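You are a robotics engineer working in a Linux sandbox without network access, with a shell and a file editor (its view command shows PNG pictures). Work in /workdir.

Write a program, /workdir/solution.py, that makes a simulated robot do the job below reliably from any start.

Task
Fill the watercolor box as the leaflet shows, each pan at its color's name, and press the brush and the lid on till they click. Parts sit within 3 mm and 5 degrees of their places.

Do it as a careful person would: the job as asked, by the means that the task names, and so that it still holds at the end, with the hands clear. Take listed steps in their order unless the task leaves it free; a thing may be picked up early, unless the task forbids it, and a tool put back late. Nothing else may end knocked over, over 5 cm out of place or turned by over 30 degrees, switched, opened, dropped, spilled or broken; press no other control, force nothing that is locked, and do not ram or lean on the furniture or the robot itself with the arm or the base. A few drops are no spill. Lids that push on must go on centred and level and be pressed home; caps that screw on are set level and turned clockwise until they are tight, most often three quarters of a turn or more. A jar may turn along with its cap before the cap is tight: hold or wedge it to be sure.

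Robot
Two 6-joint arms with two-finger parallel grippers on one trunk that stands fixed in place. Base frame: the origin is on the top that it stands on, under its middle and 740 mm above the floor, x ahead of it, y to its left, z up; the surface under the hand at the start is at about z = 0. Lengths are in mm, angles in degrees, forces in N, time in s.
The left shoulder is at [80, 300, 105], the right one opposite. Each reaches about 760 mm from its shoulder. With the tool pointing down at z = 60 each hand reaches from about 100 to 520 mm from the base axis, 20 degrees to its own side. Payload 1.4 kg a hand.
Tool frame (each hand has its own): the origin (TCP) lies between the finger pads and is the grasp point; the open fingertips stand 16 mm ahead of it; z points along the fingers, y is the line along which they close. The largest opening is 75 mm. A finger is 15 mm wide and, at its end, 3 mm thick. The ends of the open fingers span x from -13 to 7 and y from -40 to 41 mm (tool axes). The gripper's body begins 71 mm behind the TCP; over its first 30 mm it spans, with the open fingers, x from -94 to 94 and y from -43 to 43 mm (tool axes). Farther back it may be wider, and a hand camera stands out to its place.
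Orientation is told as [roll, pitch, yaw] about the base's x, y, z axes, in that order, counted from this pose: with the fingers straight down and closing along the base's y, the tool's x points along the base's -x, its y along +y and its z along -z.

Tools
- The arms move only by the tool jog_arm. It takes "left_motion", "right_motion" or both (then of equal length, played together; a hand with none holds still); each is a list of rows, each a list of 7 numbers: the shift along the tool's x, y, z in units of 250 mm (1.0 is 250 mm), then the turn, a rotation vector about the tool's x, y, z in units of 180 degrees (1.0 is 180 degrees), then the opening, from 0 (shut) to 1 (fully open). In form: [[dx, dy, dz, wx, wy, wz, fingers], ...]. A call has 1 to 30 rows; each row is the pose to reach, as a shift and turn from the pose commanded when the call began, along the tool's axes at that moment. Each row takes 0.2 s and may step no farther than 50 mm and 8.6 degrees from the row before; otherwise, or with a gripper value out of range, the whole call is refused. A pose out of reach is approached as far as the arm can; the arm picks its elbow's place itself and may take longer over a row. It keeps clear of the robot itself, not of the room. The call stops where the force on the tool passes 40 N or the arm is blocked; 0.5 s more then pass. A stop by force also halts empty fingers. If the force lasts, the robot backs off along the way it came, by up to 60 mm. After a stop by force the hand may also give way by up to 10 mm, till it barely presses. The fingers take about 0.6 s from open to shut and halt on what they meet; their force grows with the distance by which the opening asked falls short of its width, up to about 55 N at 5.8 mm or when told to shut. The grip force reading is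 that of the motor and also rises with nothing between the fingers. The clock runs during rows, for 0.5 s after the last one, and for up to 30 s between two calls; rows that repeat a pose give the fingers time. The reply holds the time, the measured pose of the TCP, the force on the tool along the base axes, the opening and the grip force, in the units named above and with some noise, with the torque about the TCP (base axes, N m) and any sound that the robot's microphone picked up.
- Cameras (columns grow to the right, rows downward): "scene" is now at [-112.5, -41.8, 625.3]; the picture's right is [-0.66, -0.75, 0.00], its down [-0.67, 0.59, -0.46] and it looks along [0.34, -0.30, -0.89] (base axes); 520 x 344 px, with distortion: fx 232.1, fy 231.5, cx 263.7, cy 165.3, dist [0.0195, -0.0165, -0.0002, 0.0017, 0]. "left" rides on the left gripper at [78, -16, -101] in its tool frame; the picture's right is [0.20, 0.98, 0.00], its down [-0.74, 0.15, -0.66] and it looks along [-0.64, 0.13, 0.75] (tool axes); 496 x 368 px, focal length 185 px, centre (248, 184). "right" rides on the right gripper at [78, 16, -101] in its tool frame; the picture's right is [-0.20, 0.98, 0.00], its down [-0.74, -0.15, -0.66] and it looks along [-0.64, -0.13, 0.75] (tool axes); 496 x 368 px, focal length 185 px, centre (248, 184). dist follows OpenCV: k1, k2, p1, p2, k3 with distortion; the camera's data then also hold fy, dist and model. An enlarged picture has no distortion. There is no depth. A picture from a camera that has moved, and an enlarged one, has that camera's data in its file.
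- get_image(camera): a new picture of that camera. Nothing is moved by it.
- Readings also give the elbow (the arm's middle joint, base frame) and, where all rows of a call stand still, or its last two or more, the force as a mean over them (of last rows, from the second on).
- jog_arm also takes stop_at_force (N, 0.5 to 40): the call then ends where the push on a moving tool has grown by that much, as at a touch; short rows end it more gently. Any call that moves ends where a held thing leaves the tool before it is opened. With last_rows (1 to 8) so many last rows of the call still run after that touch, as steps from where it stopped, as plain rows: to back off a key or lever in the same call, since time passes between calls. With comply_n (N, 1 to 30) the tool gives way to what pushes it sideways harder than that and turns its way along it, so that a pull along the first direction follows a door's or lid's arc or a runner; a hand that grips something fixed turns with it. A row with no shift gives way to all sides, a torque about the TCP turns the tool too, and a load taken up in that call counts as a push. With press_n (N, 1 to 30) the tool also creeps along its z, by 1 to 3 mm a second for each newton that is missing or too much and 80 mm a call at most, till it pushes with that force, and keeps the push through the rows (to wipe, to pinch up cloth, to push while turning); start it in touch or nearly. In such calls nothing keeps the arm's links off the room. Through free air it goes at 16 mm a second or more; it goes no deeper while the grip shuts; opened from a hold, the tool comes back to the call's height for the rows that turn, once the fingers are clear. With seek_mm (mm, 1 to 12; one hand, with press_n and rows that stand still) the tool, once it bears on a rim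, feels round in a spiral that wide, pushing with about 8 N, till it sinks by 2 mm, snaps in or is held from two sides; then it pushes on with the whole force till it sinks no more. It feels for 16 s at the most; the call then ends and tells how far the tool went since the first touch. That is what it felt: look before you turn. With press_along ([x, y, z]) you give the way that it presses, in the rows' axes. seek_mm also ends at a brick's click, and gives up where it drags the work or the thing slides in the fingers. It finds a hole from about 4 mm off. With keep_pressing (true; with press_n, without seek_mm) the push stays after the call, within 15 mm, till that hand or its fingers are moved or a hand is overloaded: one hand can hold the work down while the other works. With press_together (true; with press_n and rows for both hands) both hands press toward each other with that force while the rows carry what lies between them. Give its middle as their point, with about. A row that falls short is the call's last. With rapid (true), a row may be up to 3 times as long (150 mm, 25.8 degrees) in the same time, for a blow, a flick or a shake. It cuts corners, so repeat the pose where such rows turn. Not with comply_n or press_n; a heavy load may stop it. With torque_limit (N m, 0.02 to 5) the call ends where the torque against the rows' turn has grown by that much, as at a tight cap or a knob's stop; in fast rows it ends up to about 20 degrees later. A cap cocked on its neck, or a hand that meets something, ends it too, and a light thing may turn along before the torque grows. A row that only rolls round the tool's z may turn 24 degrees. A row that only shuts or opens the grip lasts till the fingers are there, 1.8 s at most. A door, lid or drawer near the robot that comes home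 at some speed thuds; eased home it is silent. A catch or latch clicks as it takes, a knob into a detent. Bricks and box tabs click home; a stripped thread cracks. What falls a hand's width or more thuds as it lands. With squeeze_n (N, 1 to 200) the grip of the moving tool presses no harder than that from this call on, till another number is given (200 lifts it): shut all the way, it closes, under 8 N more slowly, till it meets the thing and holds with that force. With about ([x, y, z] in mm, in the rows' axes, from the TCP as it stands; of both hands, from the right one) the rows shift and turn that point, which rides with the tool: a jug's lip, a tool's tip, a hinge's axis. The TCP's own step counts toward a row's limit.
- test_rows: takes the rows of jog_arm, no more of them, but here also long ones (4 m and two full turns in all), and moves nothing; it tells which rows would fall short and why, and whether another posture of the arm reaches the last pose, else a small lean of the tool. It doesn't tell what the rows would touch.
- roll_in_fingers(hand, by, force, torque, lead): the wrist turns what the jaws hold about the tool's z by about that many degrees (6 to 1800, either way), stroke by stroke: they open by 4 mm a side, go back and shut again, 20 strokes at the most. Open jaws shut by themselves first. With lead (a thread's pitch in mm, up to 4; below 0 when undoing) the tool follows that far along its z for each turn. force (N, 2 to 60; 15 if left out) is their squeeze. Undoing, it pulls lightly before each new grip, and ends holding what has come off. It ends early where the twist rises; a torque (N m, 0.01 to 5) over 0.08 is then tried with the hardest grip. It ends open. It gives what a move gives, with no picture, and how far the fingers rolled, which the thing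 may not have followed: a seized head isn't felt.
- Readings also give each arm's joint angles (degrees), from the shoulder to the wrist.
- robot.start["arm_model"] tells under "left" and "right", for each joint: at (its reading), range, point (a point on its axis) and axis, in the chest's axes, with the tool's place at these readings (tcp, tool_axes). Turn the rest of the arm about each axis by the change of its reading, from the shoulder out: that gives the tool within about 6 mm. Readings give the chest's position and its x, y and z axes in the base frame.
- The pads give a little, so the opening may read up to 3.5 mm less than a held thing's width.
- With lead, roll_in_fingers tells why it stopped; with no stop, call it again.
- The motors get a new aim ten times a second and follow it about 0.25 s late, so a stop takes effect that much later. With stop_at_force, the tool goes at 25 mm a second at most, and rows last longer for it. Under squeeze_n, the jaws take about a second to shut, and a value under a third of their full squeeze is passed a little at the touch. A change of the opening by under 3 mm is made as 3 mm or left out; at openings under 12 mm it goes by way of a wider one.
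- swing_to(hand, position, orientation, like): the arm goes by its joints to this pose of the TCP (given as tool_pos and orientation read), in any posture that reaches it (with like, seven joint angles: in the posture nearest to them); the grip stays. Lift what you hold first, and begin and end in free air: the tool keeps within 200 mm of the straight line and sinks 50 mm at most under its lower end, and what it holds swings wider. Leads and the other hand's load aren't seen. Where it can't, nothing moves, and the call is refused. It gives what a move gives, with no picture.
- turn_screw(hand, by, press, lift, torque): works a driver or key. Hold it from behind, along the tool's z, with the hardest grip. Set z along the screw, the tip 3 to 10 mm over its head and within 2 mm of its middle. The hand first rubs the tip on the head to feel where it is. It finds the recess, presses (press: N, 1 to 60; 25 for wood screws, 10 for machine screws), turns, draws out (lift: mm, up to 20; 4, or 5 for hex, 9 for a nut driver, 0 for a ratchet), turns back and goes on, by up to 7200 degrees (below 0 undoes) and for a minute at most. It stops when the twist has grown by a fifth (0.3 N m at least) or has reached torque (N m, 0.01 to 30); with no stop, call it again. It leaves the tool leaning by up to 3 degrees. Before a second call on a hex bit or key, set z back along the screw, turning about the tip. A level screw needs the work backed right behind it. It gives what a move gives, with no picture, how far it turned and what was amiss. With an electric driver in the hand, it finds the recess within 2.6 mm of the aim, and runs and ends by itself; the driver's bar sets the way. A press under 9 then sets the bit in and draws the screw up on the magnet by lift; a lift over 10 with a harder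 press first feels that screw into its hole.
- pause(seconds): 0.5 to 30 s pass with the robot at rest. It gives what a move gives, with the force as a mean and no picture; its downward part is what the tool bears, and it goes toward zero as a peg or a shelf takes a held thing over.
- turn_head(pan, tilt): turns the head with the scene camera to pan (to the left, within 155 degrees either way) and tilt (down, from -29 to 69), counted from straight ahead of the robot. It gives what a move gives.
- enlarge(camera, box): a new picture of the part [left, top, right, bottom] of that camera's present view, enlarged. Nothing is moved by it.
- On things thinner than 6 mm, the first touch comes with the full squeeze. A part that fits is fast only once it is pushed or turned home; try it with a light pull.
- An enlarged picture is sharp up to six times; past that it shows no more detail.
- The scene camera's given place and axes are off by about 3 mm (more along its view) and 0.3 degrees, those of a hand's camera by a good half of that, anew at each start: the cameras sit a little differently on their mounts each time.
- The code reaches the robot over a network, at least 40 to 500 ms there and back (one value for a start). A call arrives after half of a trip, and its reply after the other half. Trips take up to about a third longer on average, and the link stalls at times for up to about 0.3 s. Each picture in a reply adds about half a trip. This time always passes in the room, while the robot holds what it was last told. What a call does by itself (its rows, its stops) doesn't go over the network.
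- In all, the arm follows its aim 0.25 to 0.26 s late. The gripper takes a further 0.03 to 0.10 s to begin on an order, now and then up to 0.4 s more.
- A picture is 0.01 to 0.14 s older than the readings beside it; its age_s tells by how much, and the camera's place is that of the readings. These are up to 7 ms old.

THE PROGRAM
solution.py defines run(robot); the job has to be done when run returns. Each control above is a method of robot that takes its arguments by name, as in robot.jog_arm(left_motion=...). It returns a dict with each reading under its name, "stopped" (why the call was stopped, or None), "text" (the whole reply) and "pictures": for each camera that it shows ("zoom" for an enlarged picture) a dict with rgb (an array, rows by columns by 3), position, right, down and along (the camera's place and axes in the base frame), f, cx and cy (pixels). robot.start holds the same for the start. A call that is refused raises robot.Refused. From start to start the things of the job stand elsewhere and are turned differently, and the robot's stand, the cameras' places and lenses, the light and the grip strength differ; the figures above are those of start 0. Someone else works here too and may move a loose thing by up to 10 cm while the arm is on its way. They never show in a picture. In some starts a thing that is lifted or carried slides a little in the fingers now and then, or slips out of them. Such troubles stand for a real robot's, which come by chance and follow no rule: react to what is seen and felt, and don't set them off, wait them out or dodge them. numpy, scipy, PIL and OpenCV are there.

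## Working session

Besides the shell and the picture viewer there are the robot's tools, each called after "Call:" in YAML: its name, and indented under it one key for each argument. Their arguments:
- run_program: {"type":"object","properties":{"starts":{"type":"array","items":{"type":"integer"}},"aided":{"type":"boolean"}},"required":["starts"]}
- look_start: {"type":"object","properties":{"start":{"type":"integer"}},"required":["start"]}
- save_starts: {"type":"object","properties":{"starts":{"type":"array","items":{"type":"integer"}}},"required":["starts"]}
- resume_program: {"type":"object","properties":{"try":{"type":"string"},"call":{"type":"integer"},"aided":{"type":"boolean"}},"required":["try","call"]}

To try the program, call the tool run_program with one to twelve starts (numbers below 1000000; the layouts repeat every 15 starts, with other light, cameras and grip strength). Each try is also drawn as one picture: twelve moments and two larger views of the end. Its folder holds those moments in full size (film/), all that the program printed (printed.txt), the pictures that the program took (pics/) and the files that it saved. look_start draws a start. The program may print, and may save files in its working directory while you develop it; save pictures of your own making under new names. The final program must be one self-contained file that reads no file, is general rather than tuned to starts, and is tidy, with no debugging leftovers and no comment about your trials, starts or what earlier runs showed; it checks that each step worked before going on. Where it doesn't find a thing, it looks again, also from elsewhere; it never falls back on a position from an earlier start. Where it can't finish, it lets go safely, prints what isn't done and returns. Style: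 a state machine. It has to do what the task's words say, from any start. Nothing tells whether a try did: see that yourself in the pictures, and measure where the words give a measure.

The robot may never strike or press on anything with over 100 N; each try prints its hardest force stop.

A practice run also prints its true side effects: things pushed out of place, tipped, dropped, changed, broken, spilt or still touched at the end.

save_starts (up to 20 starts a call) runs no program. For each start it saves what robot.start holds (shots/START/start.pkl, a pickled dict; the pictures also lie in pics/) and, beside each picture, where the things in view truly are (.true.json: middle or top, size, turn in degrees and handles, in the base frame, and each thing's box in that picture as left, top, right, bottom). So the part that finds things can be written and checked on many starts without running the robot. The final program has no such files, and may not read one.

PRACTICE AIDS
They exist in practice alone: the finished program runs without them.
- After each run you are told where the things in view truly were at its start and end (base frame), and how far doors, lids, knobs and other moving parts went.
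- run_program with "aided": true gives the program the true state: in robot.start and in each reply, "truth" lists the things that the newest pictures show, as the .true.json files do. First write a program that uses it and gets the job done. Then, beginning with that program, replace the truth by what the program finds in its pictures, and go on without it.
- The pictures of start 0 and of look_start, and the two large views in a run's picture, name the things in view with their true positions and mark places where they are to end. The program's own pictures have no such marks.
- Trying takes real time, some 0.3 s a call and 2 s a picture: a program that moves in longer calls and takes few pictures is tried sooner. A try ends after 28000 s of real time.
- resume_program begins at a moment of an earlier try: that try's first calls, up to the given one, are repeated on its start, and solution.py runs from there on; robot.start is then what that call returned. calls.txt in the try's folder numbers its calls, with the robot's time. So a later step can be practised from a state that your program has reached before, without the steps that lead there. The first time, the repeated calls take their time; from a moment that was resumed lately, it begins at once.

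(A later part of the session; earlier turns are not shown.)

```bash
cd /workdir/src; cat p4_outlines.py p4b_finding.py
```

```text
# ---------------------------------------------------------------------------------------------
# Outlines: points on the edges of a thing, and how to fit them to a picture
# ---------------------------------------------------------------------------------------------

# The columns of an outline. Seen along ALONG, the brighter side of an edge is its left one. An
# edge shows from where FACING points and BEHIND does not; either may be nil. With a RADIUS, the
# point lies on the axis of a round part whose contour runs that far to its left.
POINT, ALONG, FACING, BEHIND, RADIUS = slice(0, 3), slice(3, 6), slice(6, 9), slice(9, 12), 12


def line(start, end, step, facing=(0, 0, 0), behind=(0, 0, 0), radius=(0, 0)):
    start, end = np.array(start, float), np.array(end, float)
    length = np.linalg.norm(end - start)
    count = max(1, round(length / step))
    shares = (np.arange(count)[:, None] + 0.5) / count
    return np.hstack([start + (end - start) * shares,
                      np.tile(np.r_[(end - start) / length, facing, behind], (count, 1)),
                      radius[0] + (radius[1] - radius[0]) * shares])


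def loop(size, at, step, bright="inside", shows="all"):
    """A level rectangle, or a circle if size is a number; shows: "all", "near" or "far"."""
    if np.ndim(size):
        corners = np.array([(1, 1), (-1, 1), (-1, -1), (1, -1)]) * size / 2
    else:
        angles = np.linspace(0, 2 * np.pi, round(np.pi * size / step), endpoint=False)
        corners = np.c_[np.cos(angles), np.sin(angles)] * size / 2 / np.cos(angles[1] / 2)
    corners = np.c_[corners, np.zeros(len(corners))] + at
    sides = []
    for start, end in zip(corners, np.roll(corners, -1, 0)):
        outward = np.cross(end - start, (0, 0, 1)) / np.linalg.norm(end - start)
        ends = (start, end) if bright == "inside" else (end, start)
        sides.append(line(*ends, step, outward * {"all": 0, "near": 1, "far": -1}[shows]))
    return np.vstack(sides)


def contour(start, end, radius, step, bright="inside"):
    """The two sides of a round part, with its radii at both ends."""
    radius = np.array(radius) * (-1 if bright == "inside" else 1)
    return np.vstack([line(start, end, step, radius=radius),
                      line(end, start, step, radius=radius[::-1])])


def silhouette(corners, step):
    """The edges that part a dark convex body from what is behind it."""
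    hull, edges = ConvexHull(corners), []
    for face, plane, neighbours in zip(hull.simplices, hull.equations, hull.neighbors):
        for i, neighbour in enumerate(neighbours):
            inside, start, end = hull.points[np.roll(face, -i)]
            normal, beyond = plane[:3], hull.equations[neighbour, :3]
            if np.cross(end - start, inside - start) @ normal > 0:
                start, end = end, start
            if normal @ beyond < 0.99:
                edges.append(line(start, end, step, normal, beyond))
    return np.vstack(edges)


def moved(outline, pose):
    outline = outline.copy()
    outline[:, :RADIUS] = (outline[:, :RADIUS].reshape(-1, 4, 3) @ pose[:3, :3].T).reshape(-1, 12)
    outline[:, POINT] += pose[:3, 3]
    return outline


def tray_outline(parts=()):
    """The tray with its labels and pockets, and with the pans that are in it."""
    edges = [loop((262, 142), (0, 0, 7.3), 4.5, "outside", "far"),
             loop((262, 142), (0, 0, 2.3), 4.5, "outside", "near")]
    for side in (1, -1):
        edges.append(loop((145.3, 12.35), (-44.05, side * 58.18, DECK), 3.6))
        edges += [loop((22.8, 2.53), (x, BAR_ROWS[side], DECK), 4.6, "outside") for x in PAN_COLUMNS]
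    for part in parts or job_parts():
        at = part.seat[:2, 3]
        if part.kind in POCKETS and not part.done:
            edges += [loop(POCKETS[part.kind], (*at, DECK), 4.5, "outside"),
                      loop(POCKETS[part.kind], (*at, FLOOR), 6, shows="far")]
        elif part.kind == "pan":
            edges += [loop((24.3, 36.3), (*at, FLOOR + 14), 7, shows="far"),
                      loop((20.8, 32.8), (*at, FLOOR + 14), 7, "outside")]
    return np.vstack(edges)


def finger_outline(width):
    """The fingertips in the tool's frame, as the hand's camera sees them."""
    edges = []
    for side in (1, -1):
        corners = np.array([(-19.1, 0, -0.7), (-5, 0, 15.3), (5.7, 0, 15.3), (5.7, 2.6, 15.3),
                            (6, 5.5, -1.7)])[::side]
        corners[:, 1] = side * (corners[:, 1] + width / 2)
        edges += [line(start, end, 1.3) for start, end in zip(corners, corners[1:])]
    return np.vstack(edges)


def pan_outline(step):
    return np.vstack([loop((24.15, 36.15), (0, 0, 14), step, shows="far"),
                      loop((21, 33), (0, 0, 14.2), step, "outside"),
                      loop((24.15, 36.15), (0, 0, 12.85), step, shows="near"),
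                      loop((24, 36), (0, 0, 6.2), step, "outside", "near")])


def brush_outline():
    """The red handle and the brown bristles, which point along x."""
    edges = [contour((0, 0, start), (0, 0, end), radii, 3.5) for start, end, *radii in (
        (-74, -66, 3.25, 4.15), (-66, -56, 4.15, 4.6), (-56, 36, 4.6, 4.55), (58, 65, 3.8, 3.6))]
    edges += [contour((0, 0, 66), (0, 0, 73), (3.25, 1.7), 1.2),
              loop(9.4, (0, 0, 36.4), 0.6, "outside", "near"),
              loop(7.8, (0, 0, 57.1), 0.6, shows="near")]
    angles = np.radians(np.arange(0, 360, 8))
    butt = silhouette([(radius * np.cos(angle), radius * np.sin(angle), z)
                       for z, radius in ((-75, 3.2), (-66, 4.2)) for angle in angles], 9)
    butt[:, ALONG] *= -1
    return moved(np.vstack(edges + [butt[butt[:, 2] < -74.9]]), turn(Y, 90))


def handle_outline(step):
    profile = ((35.9, LID_TOP - 0.8), (34.3, 56.5), (32.2, 60))
    return silhouette([(end * x, side * 6.8, z) for x, z in profile
                       for end in (1, -1) for side in (1, -1)], step)


OUTLINES = {
    "tray": tray_outline(),
    "pan": pan_outline(1.5),
    "vial": np.vstack([loop(17, (0, 0, 30), 1.3), loop(17, (0, 0, 22), 1.3, shows="near"),
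                       loop(20, (0, 0, 1.5), 1.5, shows="near"),
                       contour((0, 0, 2), (0, 0, 19), (10, 10), 1.5),
                       contour((0, 0, 23), (0, 0, 29), (8.5, 8.5), 1.5)]),
    "cup": np.vstack([loop(38, (0, 0, 28), 2), loop(32.9, (0, 0, 28), 2),
                      loop(38, (0, 0, 1.2), 2, shows="near"),
                      contour((0, 0, 3), (0, 0, 26), (19, 19), 2)]),
    "dish": np.vstack([loop((44, 44), (0, 0, 18), 2), loop(35.9, (0, 0, 18), 2.5),
                       loop((44, 44), (0, 0, 2.1), 2, shows="near")]),
    "brush": brush_outline(),
    "lid": handle_outline(2),
    "leaflet": moved(loop((LEAFLET_WIDTH, LEAFLET_HEIGHT), (0, LEAFLET_HEIGHT / 2, 0), 6),
                     LEAFLET_SHEET),
}
LAYERS = {"tray": "white", "pan": "white", "vial": "colour", "cup": "colour", "dish": "colour",
          "brush": "red", "lid": "white"}


def edge_points(outline, eye):
    """Where an outline's points lie as seen from the eye, and which of them face it."""
    rays = outline[:, POINT] - eye[..., None, :]
    rays = rays / np.linalg.norm(rays, axis=-1, keepdims=True)
    points = outline[:, POINT] + np.zeros_like(rays)
    if outline[:, RADIUS].any():
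        left = np.cross(outline[:, ALONG], rays)
        left /= np.linalg.norm(left, axis=-1, keepdims=True) + 1e-9
        points = points + left * outline[:, RADIUS, None]
    facing, behind = (-(rays * outline[:, side]).sum(-1) for side in (FACING, BEHIND))
    shown = np.where(outline[:, BEHIND].any(1), (facing > 0) & (behind <= 0), facing > 0.12)
    return points, shown | ~outline[:, FACING].any(1)


def hidden(eye, points, balls, blocks):
    """Which points lie behind one of the balls (middles, radii) or blocks."""
    rays = points - eye
    covered = np.zeros(len(points), bool)
    if balls is not None:
        middles, radii = balls[0] - eye, balls[1]
        lengths = np.linalg.norm(rays, axis=1, keepdims=True)
        depths = rays / lengths @ middles.T
        covered = (((middles ** 2).sum(1) - depths ** 2 < radii ** 2)
                   & (depths > 0) & (depths < lengths + radii)).any(1)
    for pose, half, _ in blocks:
        start, steps = carry(inverse(pose), eye), rays @ pose[:3, :3] + 1e-9
        walls = np.stack([(-half - 1 - start) / steps, (half + 1 - start) / steps])
        enter, leave = walls.min(0).max(1), walls.max(0).min(1)
        covered |= (enter < leave) & (enter < 1) & (leave > 0)
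    return covered


def edge_offsets(view, layer, pixels, across, reach):
    """How far across (in pixels) the nearest rise of the layer lies, and how strong it is."""
    blur = max(0.7, round(reach / 3) / 2)
    spacing = max(0.5, blur / 1.5)
    steps = np.arange(-np.ceil(reach / spacing) - 2, np.ceil(reach / spacing) + 3) * spacing
    along = np.c_[-across[:, 1], across[:, 0]]
    lines = pixels[:, None] + across[:, None] * steps[:, None]
    profile = sum(sample(view.layer(layer, blur), lines + along[:, None] * aside)
                  for aside in (-1.2, 0, 1.2)) / 3
    rises = rise(layer, profile[:, 2:] - profile[:, :-2])
    before, here, after = rises[:, :-2], rises[:, 1:-1], rises[:, 2:]
    peaks = np.where((here > before) & (here >= after) & (here > 0.1), here, 0)
    best = np.arange(len(pixels)), (peaks * np.exp(-(steps[2:-2] / reach) ** 2)).argmax(1)
    bend = np.minimum(before[best] - 2 * here[best] + after[best], -1e-6)
    offsets = steps[2:-2][best[1]] + spacing * (before[best] - after[best]) / bend / 2
    return np.where(peaks[best] > 0, offsets, 0), np.minimum(peaks[best], 1)


@dataclass
class Fit:
    pose: np.ndarray
    share: float  # of the edges in sight, how many were found in their place
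    sight: float  # of the edges that face the camera, how many were in sight
    spread: np.ndarray  # the pose's standard deviations


def fit_outline(view, outline, guess, spread, reach, cover=(None, ()), layer="white"):
    """The pose near the guess at which the outline lies on the picture's edges.

    spread is the doubt in the guess, in the thing's own axes; reach is how far off, in mm, its
    edges may show; cover holds the balls and blocks that may stand in the way.
    """
    # Besides the pose, it is unknown how much thicker than it is a blurred red thing shows.
    pose, prior = guess, np.diag(np.r_[spread, 0.25 if layer == "red" else 0.01] ** -2)
    eye = view.camera[:3, 3]
    for i, span in enumerate(np.geomspace(max(reach, 0.7), 0.7, 3 + int(reach ** 0.6))):
        points, shown = edge_points(outline, carry(inverse(pose), eye))
        if i % 3 == 0:
            free = ~hidden(eye, carry(pose, points), *cover)
        local = inverse(view.camera) @ pose
        seen = carry(local, points)
        use = shown & free & view.holds(view.pixels(seen), 3) & (seen[:, 2] > 30)
        if not use.any():
            return Fit(guess, 0.0, 0.0, np.array(spread, float))
        seen, pixels = seen[use], view.pixels(seen[use])
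        along = view.pixels(seen + outline[use, ALONG] @ local[:3, :3].T * 0.1) - pixels
        across = np.c_[along[:, 1], -along[:, 0]] / np.hypot(*along.T)[:, None]
        scales = view.focal / seen[:, 2]
        window = max(span * np.median(scales), 1.5)
        offsets, strengths = edge_offsets(view, layer, pixels, across, window)
        offsets, windows = offsets / scales, window / scales
        slopes = np.c_[across, -(across * seen[:, :2]).sum(1) / seen[:, 2]] @ local[:3, :3]
        slopes = np.c_[slopes, np.radians(np.cross(points[use], slopes)), np.ones(len(slopes))]
        motion, so_far = np.zeros(7), np.r_[motion_of(inverse(guess) @ pose), 0]
        for tightness in (1, 0.6, 0.4, 0.3, 0.3):
            misses = (offsets - slopes @ motion) / (tightness * windows)
            weights = strengths / (1 + misses ** 2) ** 2 / (0.4 * windows) ** 2
            knowledge = slopes.T @ (slopes * weights[:, None]) + prior
            motion = np.linalg.solve(knowledge, slopes.T @ (weights * offsets) - prior @ so_far)
        pose = pose @ nudge(motion[:6])
    found = (abs(offsets - slopes @ motion) < np.maximum(0.7 / scales, 0.35)) & (strengths > 0.15)
    spread = np.sqrt(np.diag(inverse(knowledge)))[:6]
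    return Fit(pose, found.mean(), len(found) / shown.sum(), spread)


def outline_contrast(view, outline, poses, blur, layer="white"):
    """For each of these poses of a thing, how well its edges show in the picture."""
    contrasts, image = [], view.layer(layer, blur)
    for part in np.array_split(poses, 1 + len(poses) * len(outline) // 100000):
        local = inverse(view.camera) @ part
        eyes = -(local[:, None, :3, 3] @ local[:, :3, :3])[:, 0]
        points, shown = edge_points(outline, eyes)
        pixels = view.pixels(carry(local, points))
        along = view.pixels(carry(local, points + outline[:, ALONG])) - pixels
        across = along[..., ::-1] * (1, -1) / (np.linalg.norm(along, axis=-1)[..., None] + 1e-9)
        rises = rise(layer, sample(image, pixels + 1.2 * blur * across)
                     - sample(image, pixels - 1.2 * blur * across))
        rises = np.tanh(rises) * shown * view.holds(pixels)
        contrasts.append(rises.sum(1) / shown.sum(1))
    return np.concatenate(contrasts)
# ---------------------------------------------------------------------------------------------
# Finding things on the table
# ---------------------------------------------------------------------------------------------

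def features(view, table):
    """Maps from 0 to 1 of what a picture shows; table is the colour of the bare top."""
    white, shades = view.layer("white", 0.6), view.layer("colour", 0.6) / np.sqrt(table + 5)
    least, most = shades.min(2), shades.max(2)
    square = np.ones((5, 5), np.uint8)
    edges = cv2.morphologyEx(white, cv2.MORPH_GRADIENT, square[2:, 2:])
    maps = {
        "line": cv2.morphologyEx(white, cv2.MORPH_TOPHAT, square),
        "edge": edges / 0.8,
        "light": (least - 1.03) / 0.12,
        "dark": (0.93 - most) / 0.12,
        "red": (shades[..., 0] - shades[..., 1] - 0.04) / 0.12,
        "vivid": (most - least - 0.15) / 0.1,
        "bare": np.min([(0.1 - most + least) / 0.04, (0.25 - abs(least - 0.97)) / 0.08,
                        (0.8 - edges) / 0.4], 0),
    }
    return {name: np.clip(image, 0, 1, out=image) for name, image in maps.items()}


def ring(size, step):
    return loop(size, (0, 0, 0), step)[:, :2]


def patch(size, at, step):
    return grid(*[np.arange(step - s, s, 2 * step) / 2 for s in size]) + at


@dataclass
class Pattern:
    """How a kind of thing looks from above."""
    kind: str
    step: float
    yaws: range
    count: int  # how many of the likeliest places to look into
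    share: float  # of its edges, how many have to show there
    marks: list  # features, each with the height and the points at which it shows


PATTERNS = [
    Pattern("tray", 5, range(0, 360, 5), 3, 0.6, [
        ("dark", DECK, patch((250, 20), (0, 0), 5)),
        ("dark", DECK, np.vstack([patch((90, 10), (80, y), 5) for y in (58, -58)])),
        ("not dark", DECK, patch((140, 10), (-44, 58), 5)),
        ("not dark", DECK, patch((140, 10), (-44, -58), 5)), ("bare", 7, ring((295, 175), 5))]),
    Pattern("pan", 1.5, range(0, 180, 10), 16, 0.48, [
        ("line", 14, side) for side in np.split(ring((22.5, 34.5), 1.15), [20, 50, 70])] + [
        ("not line", 14, patch((12, 24), (0, 0), 1.5))]),
    Pattern("pan", 2.5, range(0, 180, 12), 12, 0.45, [
        ("vivid", 14, patch((17.5, 30), (0, 0), 2.5)), ("not vivid", 14, ring((30, 42), 2.5))]),
    Pattern("vial", 2, range(1), 6, 0.55, [
        ("dark", 30, ring(11, 2)), ("red", 18, ring(18, 2)), ("bare", 15, ring(56, 2))]),
    Pattern("dish", 2, range(0, 90, 10), 4, 0.7, [
        ("light", 18, side) for side in np.split(ring((40, 40), 2), 4)] + [
        ("bare", 9, ring((70, 70), 3))]),
    Pattern("brush", 2.5, range(0, 180, 4), 4, 0.55, [
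        ("red", BRUSH_AXIS, patch((50, 5), (x, 0), 2.5)) for x in (-27, 27)] + [
        ("not red", BRUSH_AXIS, patch((100, 5), (0, y), 2.5)) for y in (12, -12)]),
    Pattern("cup", 1.5, range(1), 14, 0.4, [
        ("edge", 28, arc) for arc in np.array_split(ring(35, 1.5), 4)] + [
        ("bare", 14, ring(76, 3))]),
    Pattern("lid", 3, range(0, 180, 6), 5, 0.65, [
        ("dark", 50, patch((30, 9), (x, 0), 3)) for x in (-17, 17)] + [
        ("bare", 50, side) for side in np.split(ring((104, 60), 4), [26, 41, 67])]),
]


def likely_poses(view, maps, free, pattern, area):
    """The level poses in an area (two corners) at which the picture looks most like a pattern."""
    plans = []
    xs, ys = (np.arange(low, high, pattern.step) for low, high in np.transpose(area))
    for name, z, _ in pattern.marks:
        pixels = view.show(np.stack(np.meshgrid(xs, ys, z, indexing="ij"), -1)[:, :, 0])
        values, negated = sample(maps[name.split()[-1]], pixels), name.startswith("not")
        unseen = np.float32(0.6 if negated or name == "bare" else 0.1)
        plans.append(np.where(sample(free, pixels) * view.holds(pixels),
                              1 - values if negated else values, unseen))
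    best, yaws = np.zeros((2, len(xs), len(ys)), np.float32)
    for yaw in pattern.yaws:
        scores = 1.0
        for plan, (_, _, points) in zip(plans, pattern.marks):
            cells = np.round(points @ turn(Z, yaw)[:2, :2].T / pattern.step).astype(int)
            half = abs(cells).max(0)
            kernel = np.zeros(2 * half + 1, np.float32)
            np.add.at(kernel, tuple((cells + half).T), 1 / len(cells))
            scores = scores * cv2.filter2D(plan, -1, kernel)
        yaws[scores > best] = yaw
        best = np.maximum(best, scores)
    poses, near = [], int(22 / pattern.step)
    while len(poses) < pattern.count and best.max() > 0.1:
        i, j = np.unravel_index(best.argmax(), best.shape)
        poses.append(flat(xs[i], ys[j], yaws[i, j]))
        best[max(i - near, 0):i + near, max(j - near, 0):j + near] = 0
    if pattern.kind == "brush":  # only its red part was looked for, which lies off its middle
        return [pose @ flat(x, 0, yaw, BRUSH_AXIS) for pose in poses
                for x, yaw in ((19, 0), (-19, 180))]
    return poses


def settle(view, kind, pose, reach, twist, spread, cover, outline=None):
    """Fit a thing that lies within reach (mm) and twist (degrees) of the pose."""
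    outline, layer = OUTLINES[kind] if outline is None else outline, LAYERS[kind]
    scale = view.focal / np.linalg.norm((view.camera - pose)[:3, 3])
    step = max(reach / 9, 1.0, 1.3 / scale)
    turns = int(np.radians(twist) * abs(outline[:, :2]).max() / step / 1.5 + 0.7)
    shifts = np.linspace(-reach, reach, 2 * int(reach / step) + 1)
    yaws = np.linspace(-twist, twist, 2 * turns + 1) * (turns > 0)
    poses = pose @ flat(*grid(shifts, shifts, yaws).T)
    contrasts = outline_contrast(view, outline[::1 + len(outline) // 120], poses,
                                 float(np.clip(round(step * scale / 1.5), 1, 4)), layer)
    fits = []
    for _ in range(1 + int(reach / 10)):
        best = poses[contrasts.argmax()]
        contrasts[np.hypot(*(poses - best)[:, :2, 3].T) < 2.5 * step] = -1
        fits.append(fit_outline(view, outline, best, spread, 1.5 * step, cover, layer))
    fit = max(fits, key=lambda found: found.share)
    if kind == "brush":  # the wrong way round, it has no brown bristles beyond a bare ferrule
        points = carry(fit.pose, grid((47, 63), (0,), (3,)))
        ferrule, bristles = sample(view.layer("red"), view.show(points))
        fit.share *= 1.0 if bristles > ferrule + 0.5 else 0.7
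    return fit


# The red, green and blue light that each paint gives back, counted in that of the bare top.
PAINTS = {
    "yellow": (3.41, 2.47, 0.09), "orange": (3.25, 0.87, 0.11), "red": (2.53, 0.07, 0.10),
    "pink": (3.15, 0.38, 1.14), "purple": (0.72, 0.20, 1.53), "blue": (0.11, 0.44, 2.13),
    "teal": (0.07, 1.52, 1.50), "green": (0.16, 1.41, 0.26), "brown": (0.73, 0.32, 0.17),
    "black": (0.11, 0.10, 0.11),
}


def paint_of(view, pose, table):
    """The name of the paint in the pan at this pose, or None if it is like none of them."""
    pixels = view.show(carry(pose, grid(np.linspace(-7, 7, 5), np.linspace(-12, 12, 7), (14,))))
    gains, glares = grid(np.linspace(0.75, 1.27, 5), (0, 0.04, 0.1, 0.17, 0.25, 0.35)).T[..., None]
    lights = np.array(list(PAINTS.values()))[:, None] * gains + glares
    misses = np.minimum(table * lights ** (1 / 2.2), 254) - np.median(sample(view.rgb, pixels), 0)
    misses = np.linalg.norm(misses, axis=-1).min(1) / table.mean()
    return list(PAINTS)[misses.argmin()] if misses.min() < 0.25 else None


def find_leaflet(view, free, cover):
    """The fit of the leaflet's sheet: bright paper with darker things around it."""
    paper = features(view, ground_colour(view, (300, 0), 240, free))["light"]
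    face, inner, outer = (carry(LEAFLET_SHEET @ shift(0, LEAFLET_HEIGHT / 2), np.pad(points, ((0, 0), (0, 1))))
                          for points in (patch((400, 280), (0, 0), 45), ring((385, 265), 30),
                                         ring((455, 335), 30)))

    def score(poses):
        total = 0
        for points, weight, level in ((face, 1, 0.5), (inner, 1.5, 0.5), (outer, -1, 0.25)):
            pixels = view.show(carry(poses, points))
            seen = sample(free, pixels) * view.holds(pixels)
            total = total + weight * (seen * (sample(paper, pixels) - level)).mean(1)
        return total

    def fit(pose):
        return fit_outline(view, OUTLINES["leaflet"], pose, (20, 20, 3, 2, 2, 5), 22, cover)

    def merit(found):
        return found.share ** 2 * found.sight + score(found.pose[None])[0] / 3

    poses = flat(*grid(np.arange(200, 901, 25), np.arange(-700, 701, 25), np.arange(0, 360, 8)).T)
    poses = poses[(poses[:, :3, 1] * poses[:, :3, 3]).sum(1) > -60]  # those that face the robot
    scores = np.concatenate([score(part) for part in np.array_split(poses, 30)])
    best = max(map(fit, poses[np.argsort(-scores)[:30]]), key=merit)
    for motion in np.random.default_rng(0).normal(size=(60, 6)) * (15, 15, 8, 4, 3, 3):
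        if best.share < 0.9:  # it may stand askew
            best = max(best, fit(best.pose @ nudge(motion)), key=merit)
    return best
```

```bash
cd /workdir/src; cat p5_arm.py p6_planner.py
```

```text
# ---------------------------------------------------------------------------------------------
# The arms
# ---------------------------------------------------------------------------------------------

class Trouble(Exception):
    """A step did not work."""


# The doubt in an arm's errors: its base's shift and tilt, its joints' offsets, and how far they
# give for each N m of weight.
ERROR_SPREADS = np.array([8, 8, 6, 1, 1.3] + [1.5, 1.5, 1.5, 2.5, 2, 3] + [0.1, 0.2, 0.6, 1.2])
STIFFNESS = np.array([280.0, 280.0, 155.0, 14.0, 14.0, 11.0])  # of the joints, in N m a radian
ROW_UNITS = np.array([250.0] * 3 + [180.0] * 3)
LINK_MASSES = ((1.2, (0, 0, 132)), (1.0, (-55, 0, 125)), (0.45, (0, 0, 55)), (0.4, (0, 0, 10)),
               (0.6, (8, 0, 80)))


def weight_torques(hand, joints):
    """The torques that the arm's own weight puts on the second to the fifth joint."""
    frames = joint_frames(hand, joints)
    torques, mass, moment = [], 0.0, 0.0
    for i in range(5, 0, -1):
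        link_mass, middle = LINK_MASSES[i - 1]
        mass += link_mass
        moment = moment + link_mass * (frames[i] @ (*middle, 1))
        lever, axis = moment - mass * frames[i][..., 3], frames[i][..., JOINT_AXES[i]]
        torques.append((lever[..., 0] * axis[..., 1] - lever[..., 1] * axis[..., 0]) * 0.00981)
    return np.stack(torques[:0:-1], -1)


class Arm:
    """An arm with a model of how far its readings are off. Poses are true, postures are read."""

    def __init__(self, robot, hand):
        self.robot, self.hand = robot, hand
        self.errors, self.knowledge = np.zeros(len(ERROR_SPREADS)), np.diag(ERROR_SPREADS ** -2)
        self.looks = self.lessons = 0  # looks learned from, and visits to the tray for them
        self.load = None  # the part that the fingers hold
        self.held = None  # its pose in the tool's frame
        self.clicked = False  # whether a click was heard during the last move
        self.opening = OPENING  # as last asked for
        self.note(robot.start)
        self.told_mount = inverse(self.read_pose) @ View.of(robot.start["pictures"][hand]).camera
        self.mount = self.told_mount

    def find_fingertips(self):
        """Correct the camera's mount by where the fingertips show, unless that is done."""
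        if self.mount is self.told_mount:
            view = self.look(carry(self.pose, [(0, 0, 8)]), 2.5)
            view.camera = self.mount
            fit = fit_outline(view, finger_outline(self.width), np.eye(4), [2] * 3 + [0.01] * 3, 4)
            if fit.share > 0.75:
                self.mount = inverse(fit.pose) @ self.mount

    def note(self, reply):
        turned = Rotation.from_euler("xyz", reply[self.hand + "_orientation"], degrees=True)
        self.read_pose = nudge([*reply[self.hand + "_tool_pos"], *turned.as_rotvec(True)]) @ DOWN
        self.joints = joints_for(self.hand, self.read_pose)
        self.width = float(reply[self.hand + "_width"])
        self.force = np.array(reply[self.hand + "_ft_force"], float)

    def slips(self, joints, errors):
        """The true place of the base, and by how much the joints differ from their readings."""
        base = arm_base(self.hand)
        offsets = errors[5:11] + np.zeros(np.shape(joints))
        offsets[..., 1:5] += errors[11:] * weight_torques(self.hand, joints)
        return base @ nudge([*errors[:5], 0]) @ inverse(base), offsets

    def frames(self, joints, errors=None):
        base, offsets = self.slips(joints, self.errors if errors is None else errors)
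        return [base @ frame for frame in joint_frames(self.hand, joints + offsets)]

    @property
    def pose(self):
        return self.frames(self.joints)[-1]

    @property
    def load_pose(self):
        return self.pose @ self.held

    def balls(self, joints=None):
        frames = self.frames(self.joints if joints is None else joints)
        return body_balls(frames, hand_balls(self.hand, round(self.width)))

    def posture_for(self, pose):
        base, _ = self.slips(self.joints, self.errors)
        true = joints_for(self.hand, inverse(base) @ pose)
        return true - self.slips(true - self.errors[5:11], self.errors)[1]

    def learn(self, seen, expected, spread):
        """Improve the model from a thing that seems to be at seen and is known to be at expected.

        Returns where the thing seems to be by the new model.
        """
        held = inverse(self.pose) @ seen
        root = np.linalg.cholesky(self.knowledge).T

        def misfit(errors):
            off = motion_of(inverse(expected) @ self.frames(self.joints, errors)[-1] @ held)
            return np.r_[off / spread, root @ (errors - self.errors)]

        found = least_squares(misfit, self.errors, method="lm")
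        self.errors, self.knowledge = found.x, found.jac.T @ found.jac
        self.looks += 1
        return self.pose @ held

    def look(self, points=None, zoom=1.0):
        """A picture of the hand camera; with a zoom, of the part around these points."""
        if zoom == 1:
            picture = self.robot.get_image(camera=self.hand)["pictures"][self.hand]
        else:
            whole = View.of(self.robot.start["pictures"][self.hand])
            whole.camera, half = self.pose @ self.mount, whole.size / zoom / 2
            middle = np.clip(whole.show(points).mean(0), half, whole.size - half)
            box = [int(round(edge)) for edge in (*(middle - half), *(middle + half))]
            picture = self.robot.enlarge(camera=self.hand, box=box)["pictures"]["zoom"]
        view = View.of(picture)
        self.read_pose = view.camera @ inverse(self.told_mount)
        self.joints = joints_for(self.hand, self.read_pose)
        view.camera = self.pose @ self.mount
        return view

    def play(self, poses, opening=None, **options):
        """Send one row for each of these read poses. Returns the last reply."""
        self.opening = self.opening if opening is None else float(np.clip(opening, 0, OPENING))
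        start, self.clicked = self.read_pose, False
        for first in range(0, len(poses), 20):
            rows = [[*(motion_of(inverse(start) @ pose) / ROW_UNITS).tolist(),
                     self.opening / OPENING] for pose in poses[first:first + 20]]
            reply = self.robot.jog_arm(**{self.hand + "_motion": rows}, **options)
            self.note(reply)
            self.clicked |= any(line.startswith("heard") and ("snap" in line or "click" in line)
                                for line in reply["text"].splitlines())
            if reply["stopped"]:
                break
            start = poses[first + len(rows) - 1]
        return reply

    def follow(self, postures, opening=None):
        reply = self.play(tool_pose(self.hand, postures), opening)
        if reply["stopped"]:
            raise Trouble(f"the {self.hand} arm was stopped: {reply['stopped']}")

    def postures_for(self, poses):
        postures = self.posture_for(np.array(poses))
        if joint_room(postures).min() < -1:
            raise Trouble(f"the {self.hand} arm does not reach there")
        return postures

    def trace(self, poses, opening=None):
        """Go through these poses, one for each row."""
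        return self.play(tool_pose(self.hand, self.postures_for(poses)), opening)

    def slide(self, *poses, step=12.0, opening=None):
        """Go through poses nearby, on straight lines."""
        rows = []
        for start, end in zip((self.pose, *poses), poses):
            rows += between(start, end, step)
        return self.trace(rows, opening)

    def bearing(self, poses, forces):
        """The poses to ask for, so that the fingertips push with these forces at those given.

        The joints are soft: each has to be sent as much farther as it gives under the force.
        """
        postures = self.postures_for(poses)
        frames = joint_frames(self.hand, postures)
        tips = carry(frames[-1], [(0, 0, FINGER_REACH - 3)])[:, 0]
        torques = [(frame[:, :3, axis] * np.cross(tips - frame[:, :3, 3], forces)).sum(1) / 1000
                   for frame, axis in zip(frames, JOINT_AXES)]
        return tool_pose(self.hand, postures + np.degrees(np.transpose(torques) / STIFFNESS))

    def set_fingers(self, opening, **options):
        return self.play([self.read_pose], opening, **options)


def between(start, end, step):
    """Poses on the straight way from start to end, without the first."""
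    motion = motion_of(inverse(start) @ end)
    count = int(max(np.linalg.norm(motion[:3]) / step, np.linalg.norm(motion[3:]) / 4)) + 1
    return [start @ nudge(motion * (i + 1) / count) for i in range(count)]


def spaced(hand, postures):
    """Postures on the way through the given ones, near enough to each other to be rows."""
    steps = []
    for start, end in zip(postures, postures[1:]):
        fine = tool_pose(hand, np.linspace(start, end, 21))
        moves = [motion_of(inverse(a) @ b) for a, b in zip(fine, fine[1:])]
        fastest = np.linalg.norm(np.reshape(moves, (20, 2, 3)), axis=-1).max(0) * 20
        count = int(max(fastest[0] / 35, fastest[1] / 7.5, abs(end - start).max() / 7.5)) + 1
        steps.append(np.linspace(start, end, count + 1)[1:])
    return np.vstack(steps)

# ---------------------------------------------------------------------------------------------
# Room to move
# ---------------------------------------------------------------------------------------------

TUCKED = np.array([0.0, -25.0, 110.0, 84.0, 0.0, 0.0])  # the hand high and near the arm's base
PARKED = np.array([0.0, -40.0, 90.0, 84.0, 0.0, 0.0])  # folded up over the base
JOINT_WEIGHTS = np.array([1.0, 1.0, 0.9, 0.55, 0.4, 0.25])  # how far each joint moves the hand


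@dataclass
class Room:
    """What one arm has to keep clear of, besides the table and itself."""
    arm: Arm
    blocks: list
    balls: tuple

    def gaps_at(self, postures, tool_balls):
        """The room that each posture leaves to things, and to the robot's own body.

        Both are below zero where it is out of reach. Bulky parts count as larger than they are.
        """
        postures = np.asarray(postures)
        left = np.full((2,) + postures.shape[:-1], -100.0)
        reached = joint_room(postures) > -4
        if reached.any():
            frames = self.arm.frames(postures[reached])
            middles, radii = body_balls(frames, tool_balls)
            hand = slice(-len(tool_balls), None)
            own = np.linalg.norm(middles[:, hand, None] - middles[:, None, :8], axis=-1)
            own = (own - radii[:8]).min(2) - radii[hand] + 7
            feet = gaps(middles[:, 8:], radii[8:], ROBOT_FEET)
            wrist = np.hypot(*(frames[4] - frames[0])[:, :2, 3].T) - 30
            middles, radii = middles[:, 2:], radii[2:]
            bulky = radii > 9
            things = np.minimum(gaps(middles, radii, self.blocks), middles[..., 2] - radii)
            others = cdist(middles[:, bulky].reshape(-1, 3), self.balls[0]) - self.balls[1]
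            others = others.min(1).reshape(len(middles), -1) - radii[bulky] - 10
            left[0, reached] = np.min([(things - 6 * bulky).min(1), others.min(1), wrist], 0)
            left[1, reached] = np.minimum(own.min(1), feet.min(1)) + 5
        return left

    def left_at(self, postures, tool_balls):
        return self.gaps_at(postures, tool_balls).min(0)

    def cost_of(self, tools, tool_balls, margin):
        """The cost of taking the tool through poses, which lie along the array's first axis."""
        postures = self.arm.posture_for(tools)
        postures[:, joint_room(postures).min(0) <= 2.5] = np.nan
        things, body = self.gaps_at(postures, tool_balls).min(1)
        cost = (strain(postures).max(0) + np.maximum(4 + margin - things, 0) / 2
                + np.maximum(16 - body, 0) / 3)
        return np.where((things > margin) & (body > 0), cost, np.inf)

    def stopovers(self, start, goal):
        """Postures that a way from start to goal may lead through."""
        arm, chance = self.arm, np.random.default_rng(0)
        postures = []
        for end in (start, goal):
            pose, tucked = arm.frames(end)[-1], np.r_[end[0], TUCKED[1:5], end[5]]
            postures += [arm.posture_for(shift(z=height) @ pose) for height in (25, 50, 90)]
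            postures += [arm.posture_for(pose @ shift(z=-40))]
            postures += [end + (tucked - end) * share for share in (0.3, 0.6, 1)]
            for size in np.linspace(3, 25, 40):
                postures.append(end + (tucked - end) * chance.uniform(0, size / 30)
                                + chance.normal(size=6) * size * JOINT_WEIGHTS ** -0.5)
        for share, tuck in chance.uniform(size=(40, 2)):
            middle = start + (goal - start) * share
            middle[1:5] += (TUCKED[1:5] - middle[1:5]) * tuck
            postures.append(middle + chance.normal(size=6) * 5)
        return [posture for posture in postures if joint_room(posture) > 2]

    def route(self, goal, tool_balls, margin):
        """The postures of a short free way from where the arm is to the goal, or None.

        Toward its ends the way may get as tight as these are.
        """
        ends = np.array([self.arm.joints, goal])
        at_ends = self.left_at(ends, tool_balls)
        if at_ends[1] < 0:
            return None

        def free(postures):
            away = cdist(postures * JOINT_WEIGHTS, ends * JOINT_WEIGHTS)
            needed = np.minimum((at_ends - 1.5 + away * margin / 25).min(1), margin)
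            return self.left_at(postures, tool_balls) > needed

        nodes = np.array(self.stopovers(*ends))
        nodes = np.vstack([ends, nodes[free(nodes)]])
        lengths = cdist(nodes * JOINT_WEIGHTS, nodes * JOINT_WEIGHTS) + 5
        checked = np.zeros(lengths.shape, bool)
        for _ in range(600):
            before, way = dijkstra(lengths, indices=1, return_predecessors=True)[1], [0]
            while way[-1] > -1:
                way.append(before[way[-1]])
            legs = list(zip(way, way[1:-1]))
            if not legs:
                break
            for a, b in legs:
                if not checked[a, b]:
                    checked[a, b] = checked[b, a] = True
                    if not free(np.linspace(nodes[a], nodes[b], int(lengths[a, b] / 1.3))).all():
                        lengths[a, b] = lengths[b, a] = 0
                        break
            else:
                return spaced(self.arm.hand, nodes[way[:-1]])
        return None


def approach(tool, kind):
    """The poses on the way to a tool pose: clear of the neighbours, and straight over it."""
    over = shift(z=38 if kind in ("lid", "tray") else 18) @ tool
    return over @ shift(z=-22), over


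def load_balls(kind, held):
    """Balls that cover a thing whose pose in the tool's frame is held."""
    pose, half, _ = BLOCKS[kind][0]
    axes = [np.linspace(4 - h, h - 4, 2 + int(h / 12)) for h in half]
    middles = carry(held @ pose, grid(*axes))
    return np.c_[middles, np.full(len(middles), 4.0)]


def strain(postures):
    """A cost for postures near a joint's limit or with the arm stretched."""
    return (np.maximum(12 - joint_room(postures), 0) / 6) ** 2 + abs(postures[..., 4]) / 30


def grip_costs(room, kind, pose, slack, margin, barred=()):
    """For each grip and each twin of a thing at this pose: the cost of getting the hand there."""
    options = grips(kind)
    tools = pose @ twins(kind) @ np.array([grip.tool for grip in options])[:, None]
    costs = np.zeros(tools.shape[:2])
    for width in {grip.width for grip in options}:
        chosen = [grip.width == width for grip in options]
        costs[chosen] = room.cost_of(np.stack([tools[chosen], *approach(tools[chosen], kind)]),
                                     hand_balls(room.arm.hand, width + slack), margin)
    for hand, tool in barred:
        if hand == room.arm.hand:
            distances = (((tools - tool) * (2, 2, 2, 0.04)) ** 2).sum((-2, -1))
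            costs += 10 * np.exp(-distances)
    return costs


def vantages(room, point, distance, rolls=(0, 40, -40, 80, -80)):
    """Postures from which the hand's camera sees a point, the easiest first."""
    arm = room.arm
    outward = np.degrees(np.arctan2(*(point[:2] - arm_base(arm.hand)[:2, 3])[::-1]))
    options = grid(rolls, (0, 15, 30, 45, 60), distance * np.array([1, 1.3, 1.7, 2.2]))
    tools = np.array([flat(*point[:2], outward, point[2]) @ turn(Y, -lean) @ turn(Z, roll) @ DOWN
                      @ shift(-30, 0, -far) for roll, lean, far in options])
    postures = arm.posture_for(tools)
    free = (room.left_at(postures, hand_balls(arm.hand, OPENING)) > 25) & (joint_room(postures) > 3)
    costs = (strain(postures) + abs(options[:, 0] - rolls[0]) / 40 + options[:, 1] / 15
             + 3 * options[:, 2] / distance)
    return [postures[i] for i in np.argsort(costs) if free[i]]


def corner_first(kind, heading, rise=3.5, back=2.2, dip=2.4, push=4.0):
    """The poses, in its seat's frame, that take a part into its pocket in spite of some mm of error.

    The part dips one corner into the pocket, is pushed against the walls there and comes level.
    """
    half, rounding = BLOCKS[kind][0][1:]
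    way = np.array([np.cos(np.radians(heading)), np.sin(np.radians(heading)), 0])
    if rounding:
        corner, slopes = shift(*way * rounding), way * rise / (rounding + 7)
    else:
        way = np.sign(way)
        corner, slopes = shift(*way * half), way * rise / half / 2
    axis, depth = np.degrees(np.cross((0, 0, 1), slopes)), DECK - FLOOR
    # At each stage: the share of the tilt, the shift toward the corner, the height, the rows.
    stages = [(1, -back, depth + 2.5, 1), (1, -back, depth - dip, 2), (1, -back, depth - dip, 1),
              (1, push, depth - dip, 4), (0, push, 0.5, 4), (0, 0, -2, 3)]
    steps = [np.array(stages[0][:3])]
    for *stage, rows in stages[1:]:
        steps += list(np.linspace(steps[-1], stage, rows + 1)[1:])
    return np.array([shift(*(way * along)[:2], height) @ corner @ nudge([0, 0, 0, *axis * tilt])
                     @ inverse(corner) for tilt, along, height in steps])
```

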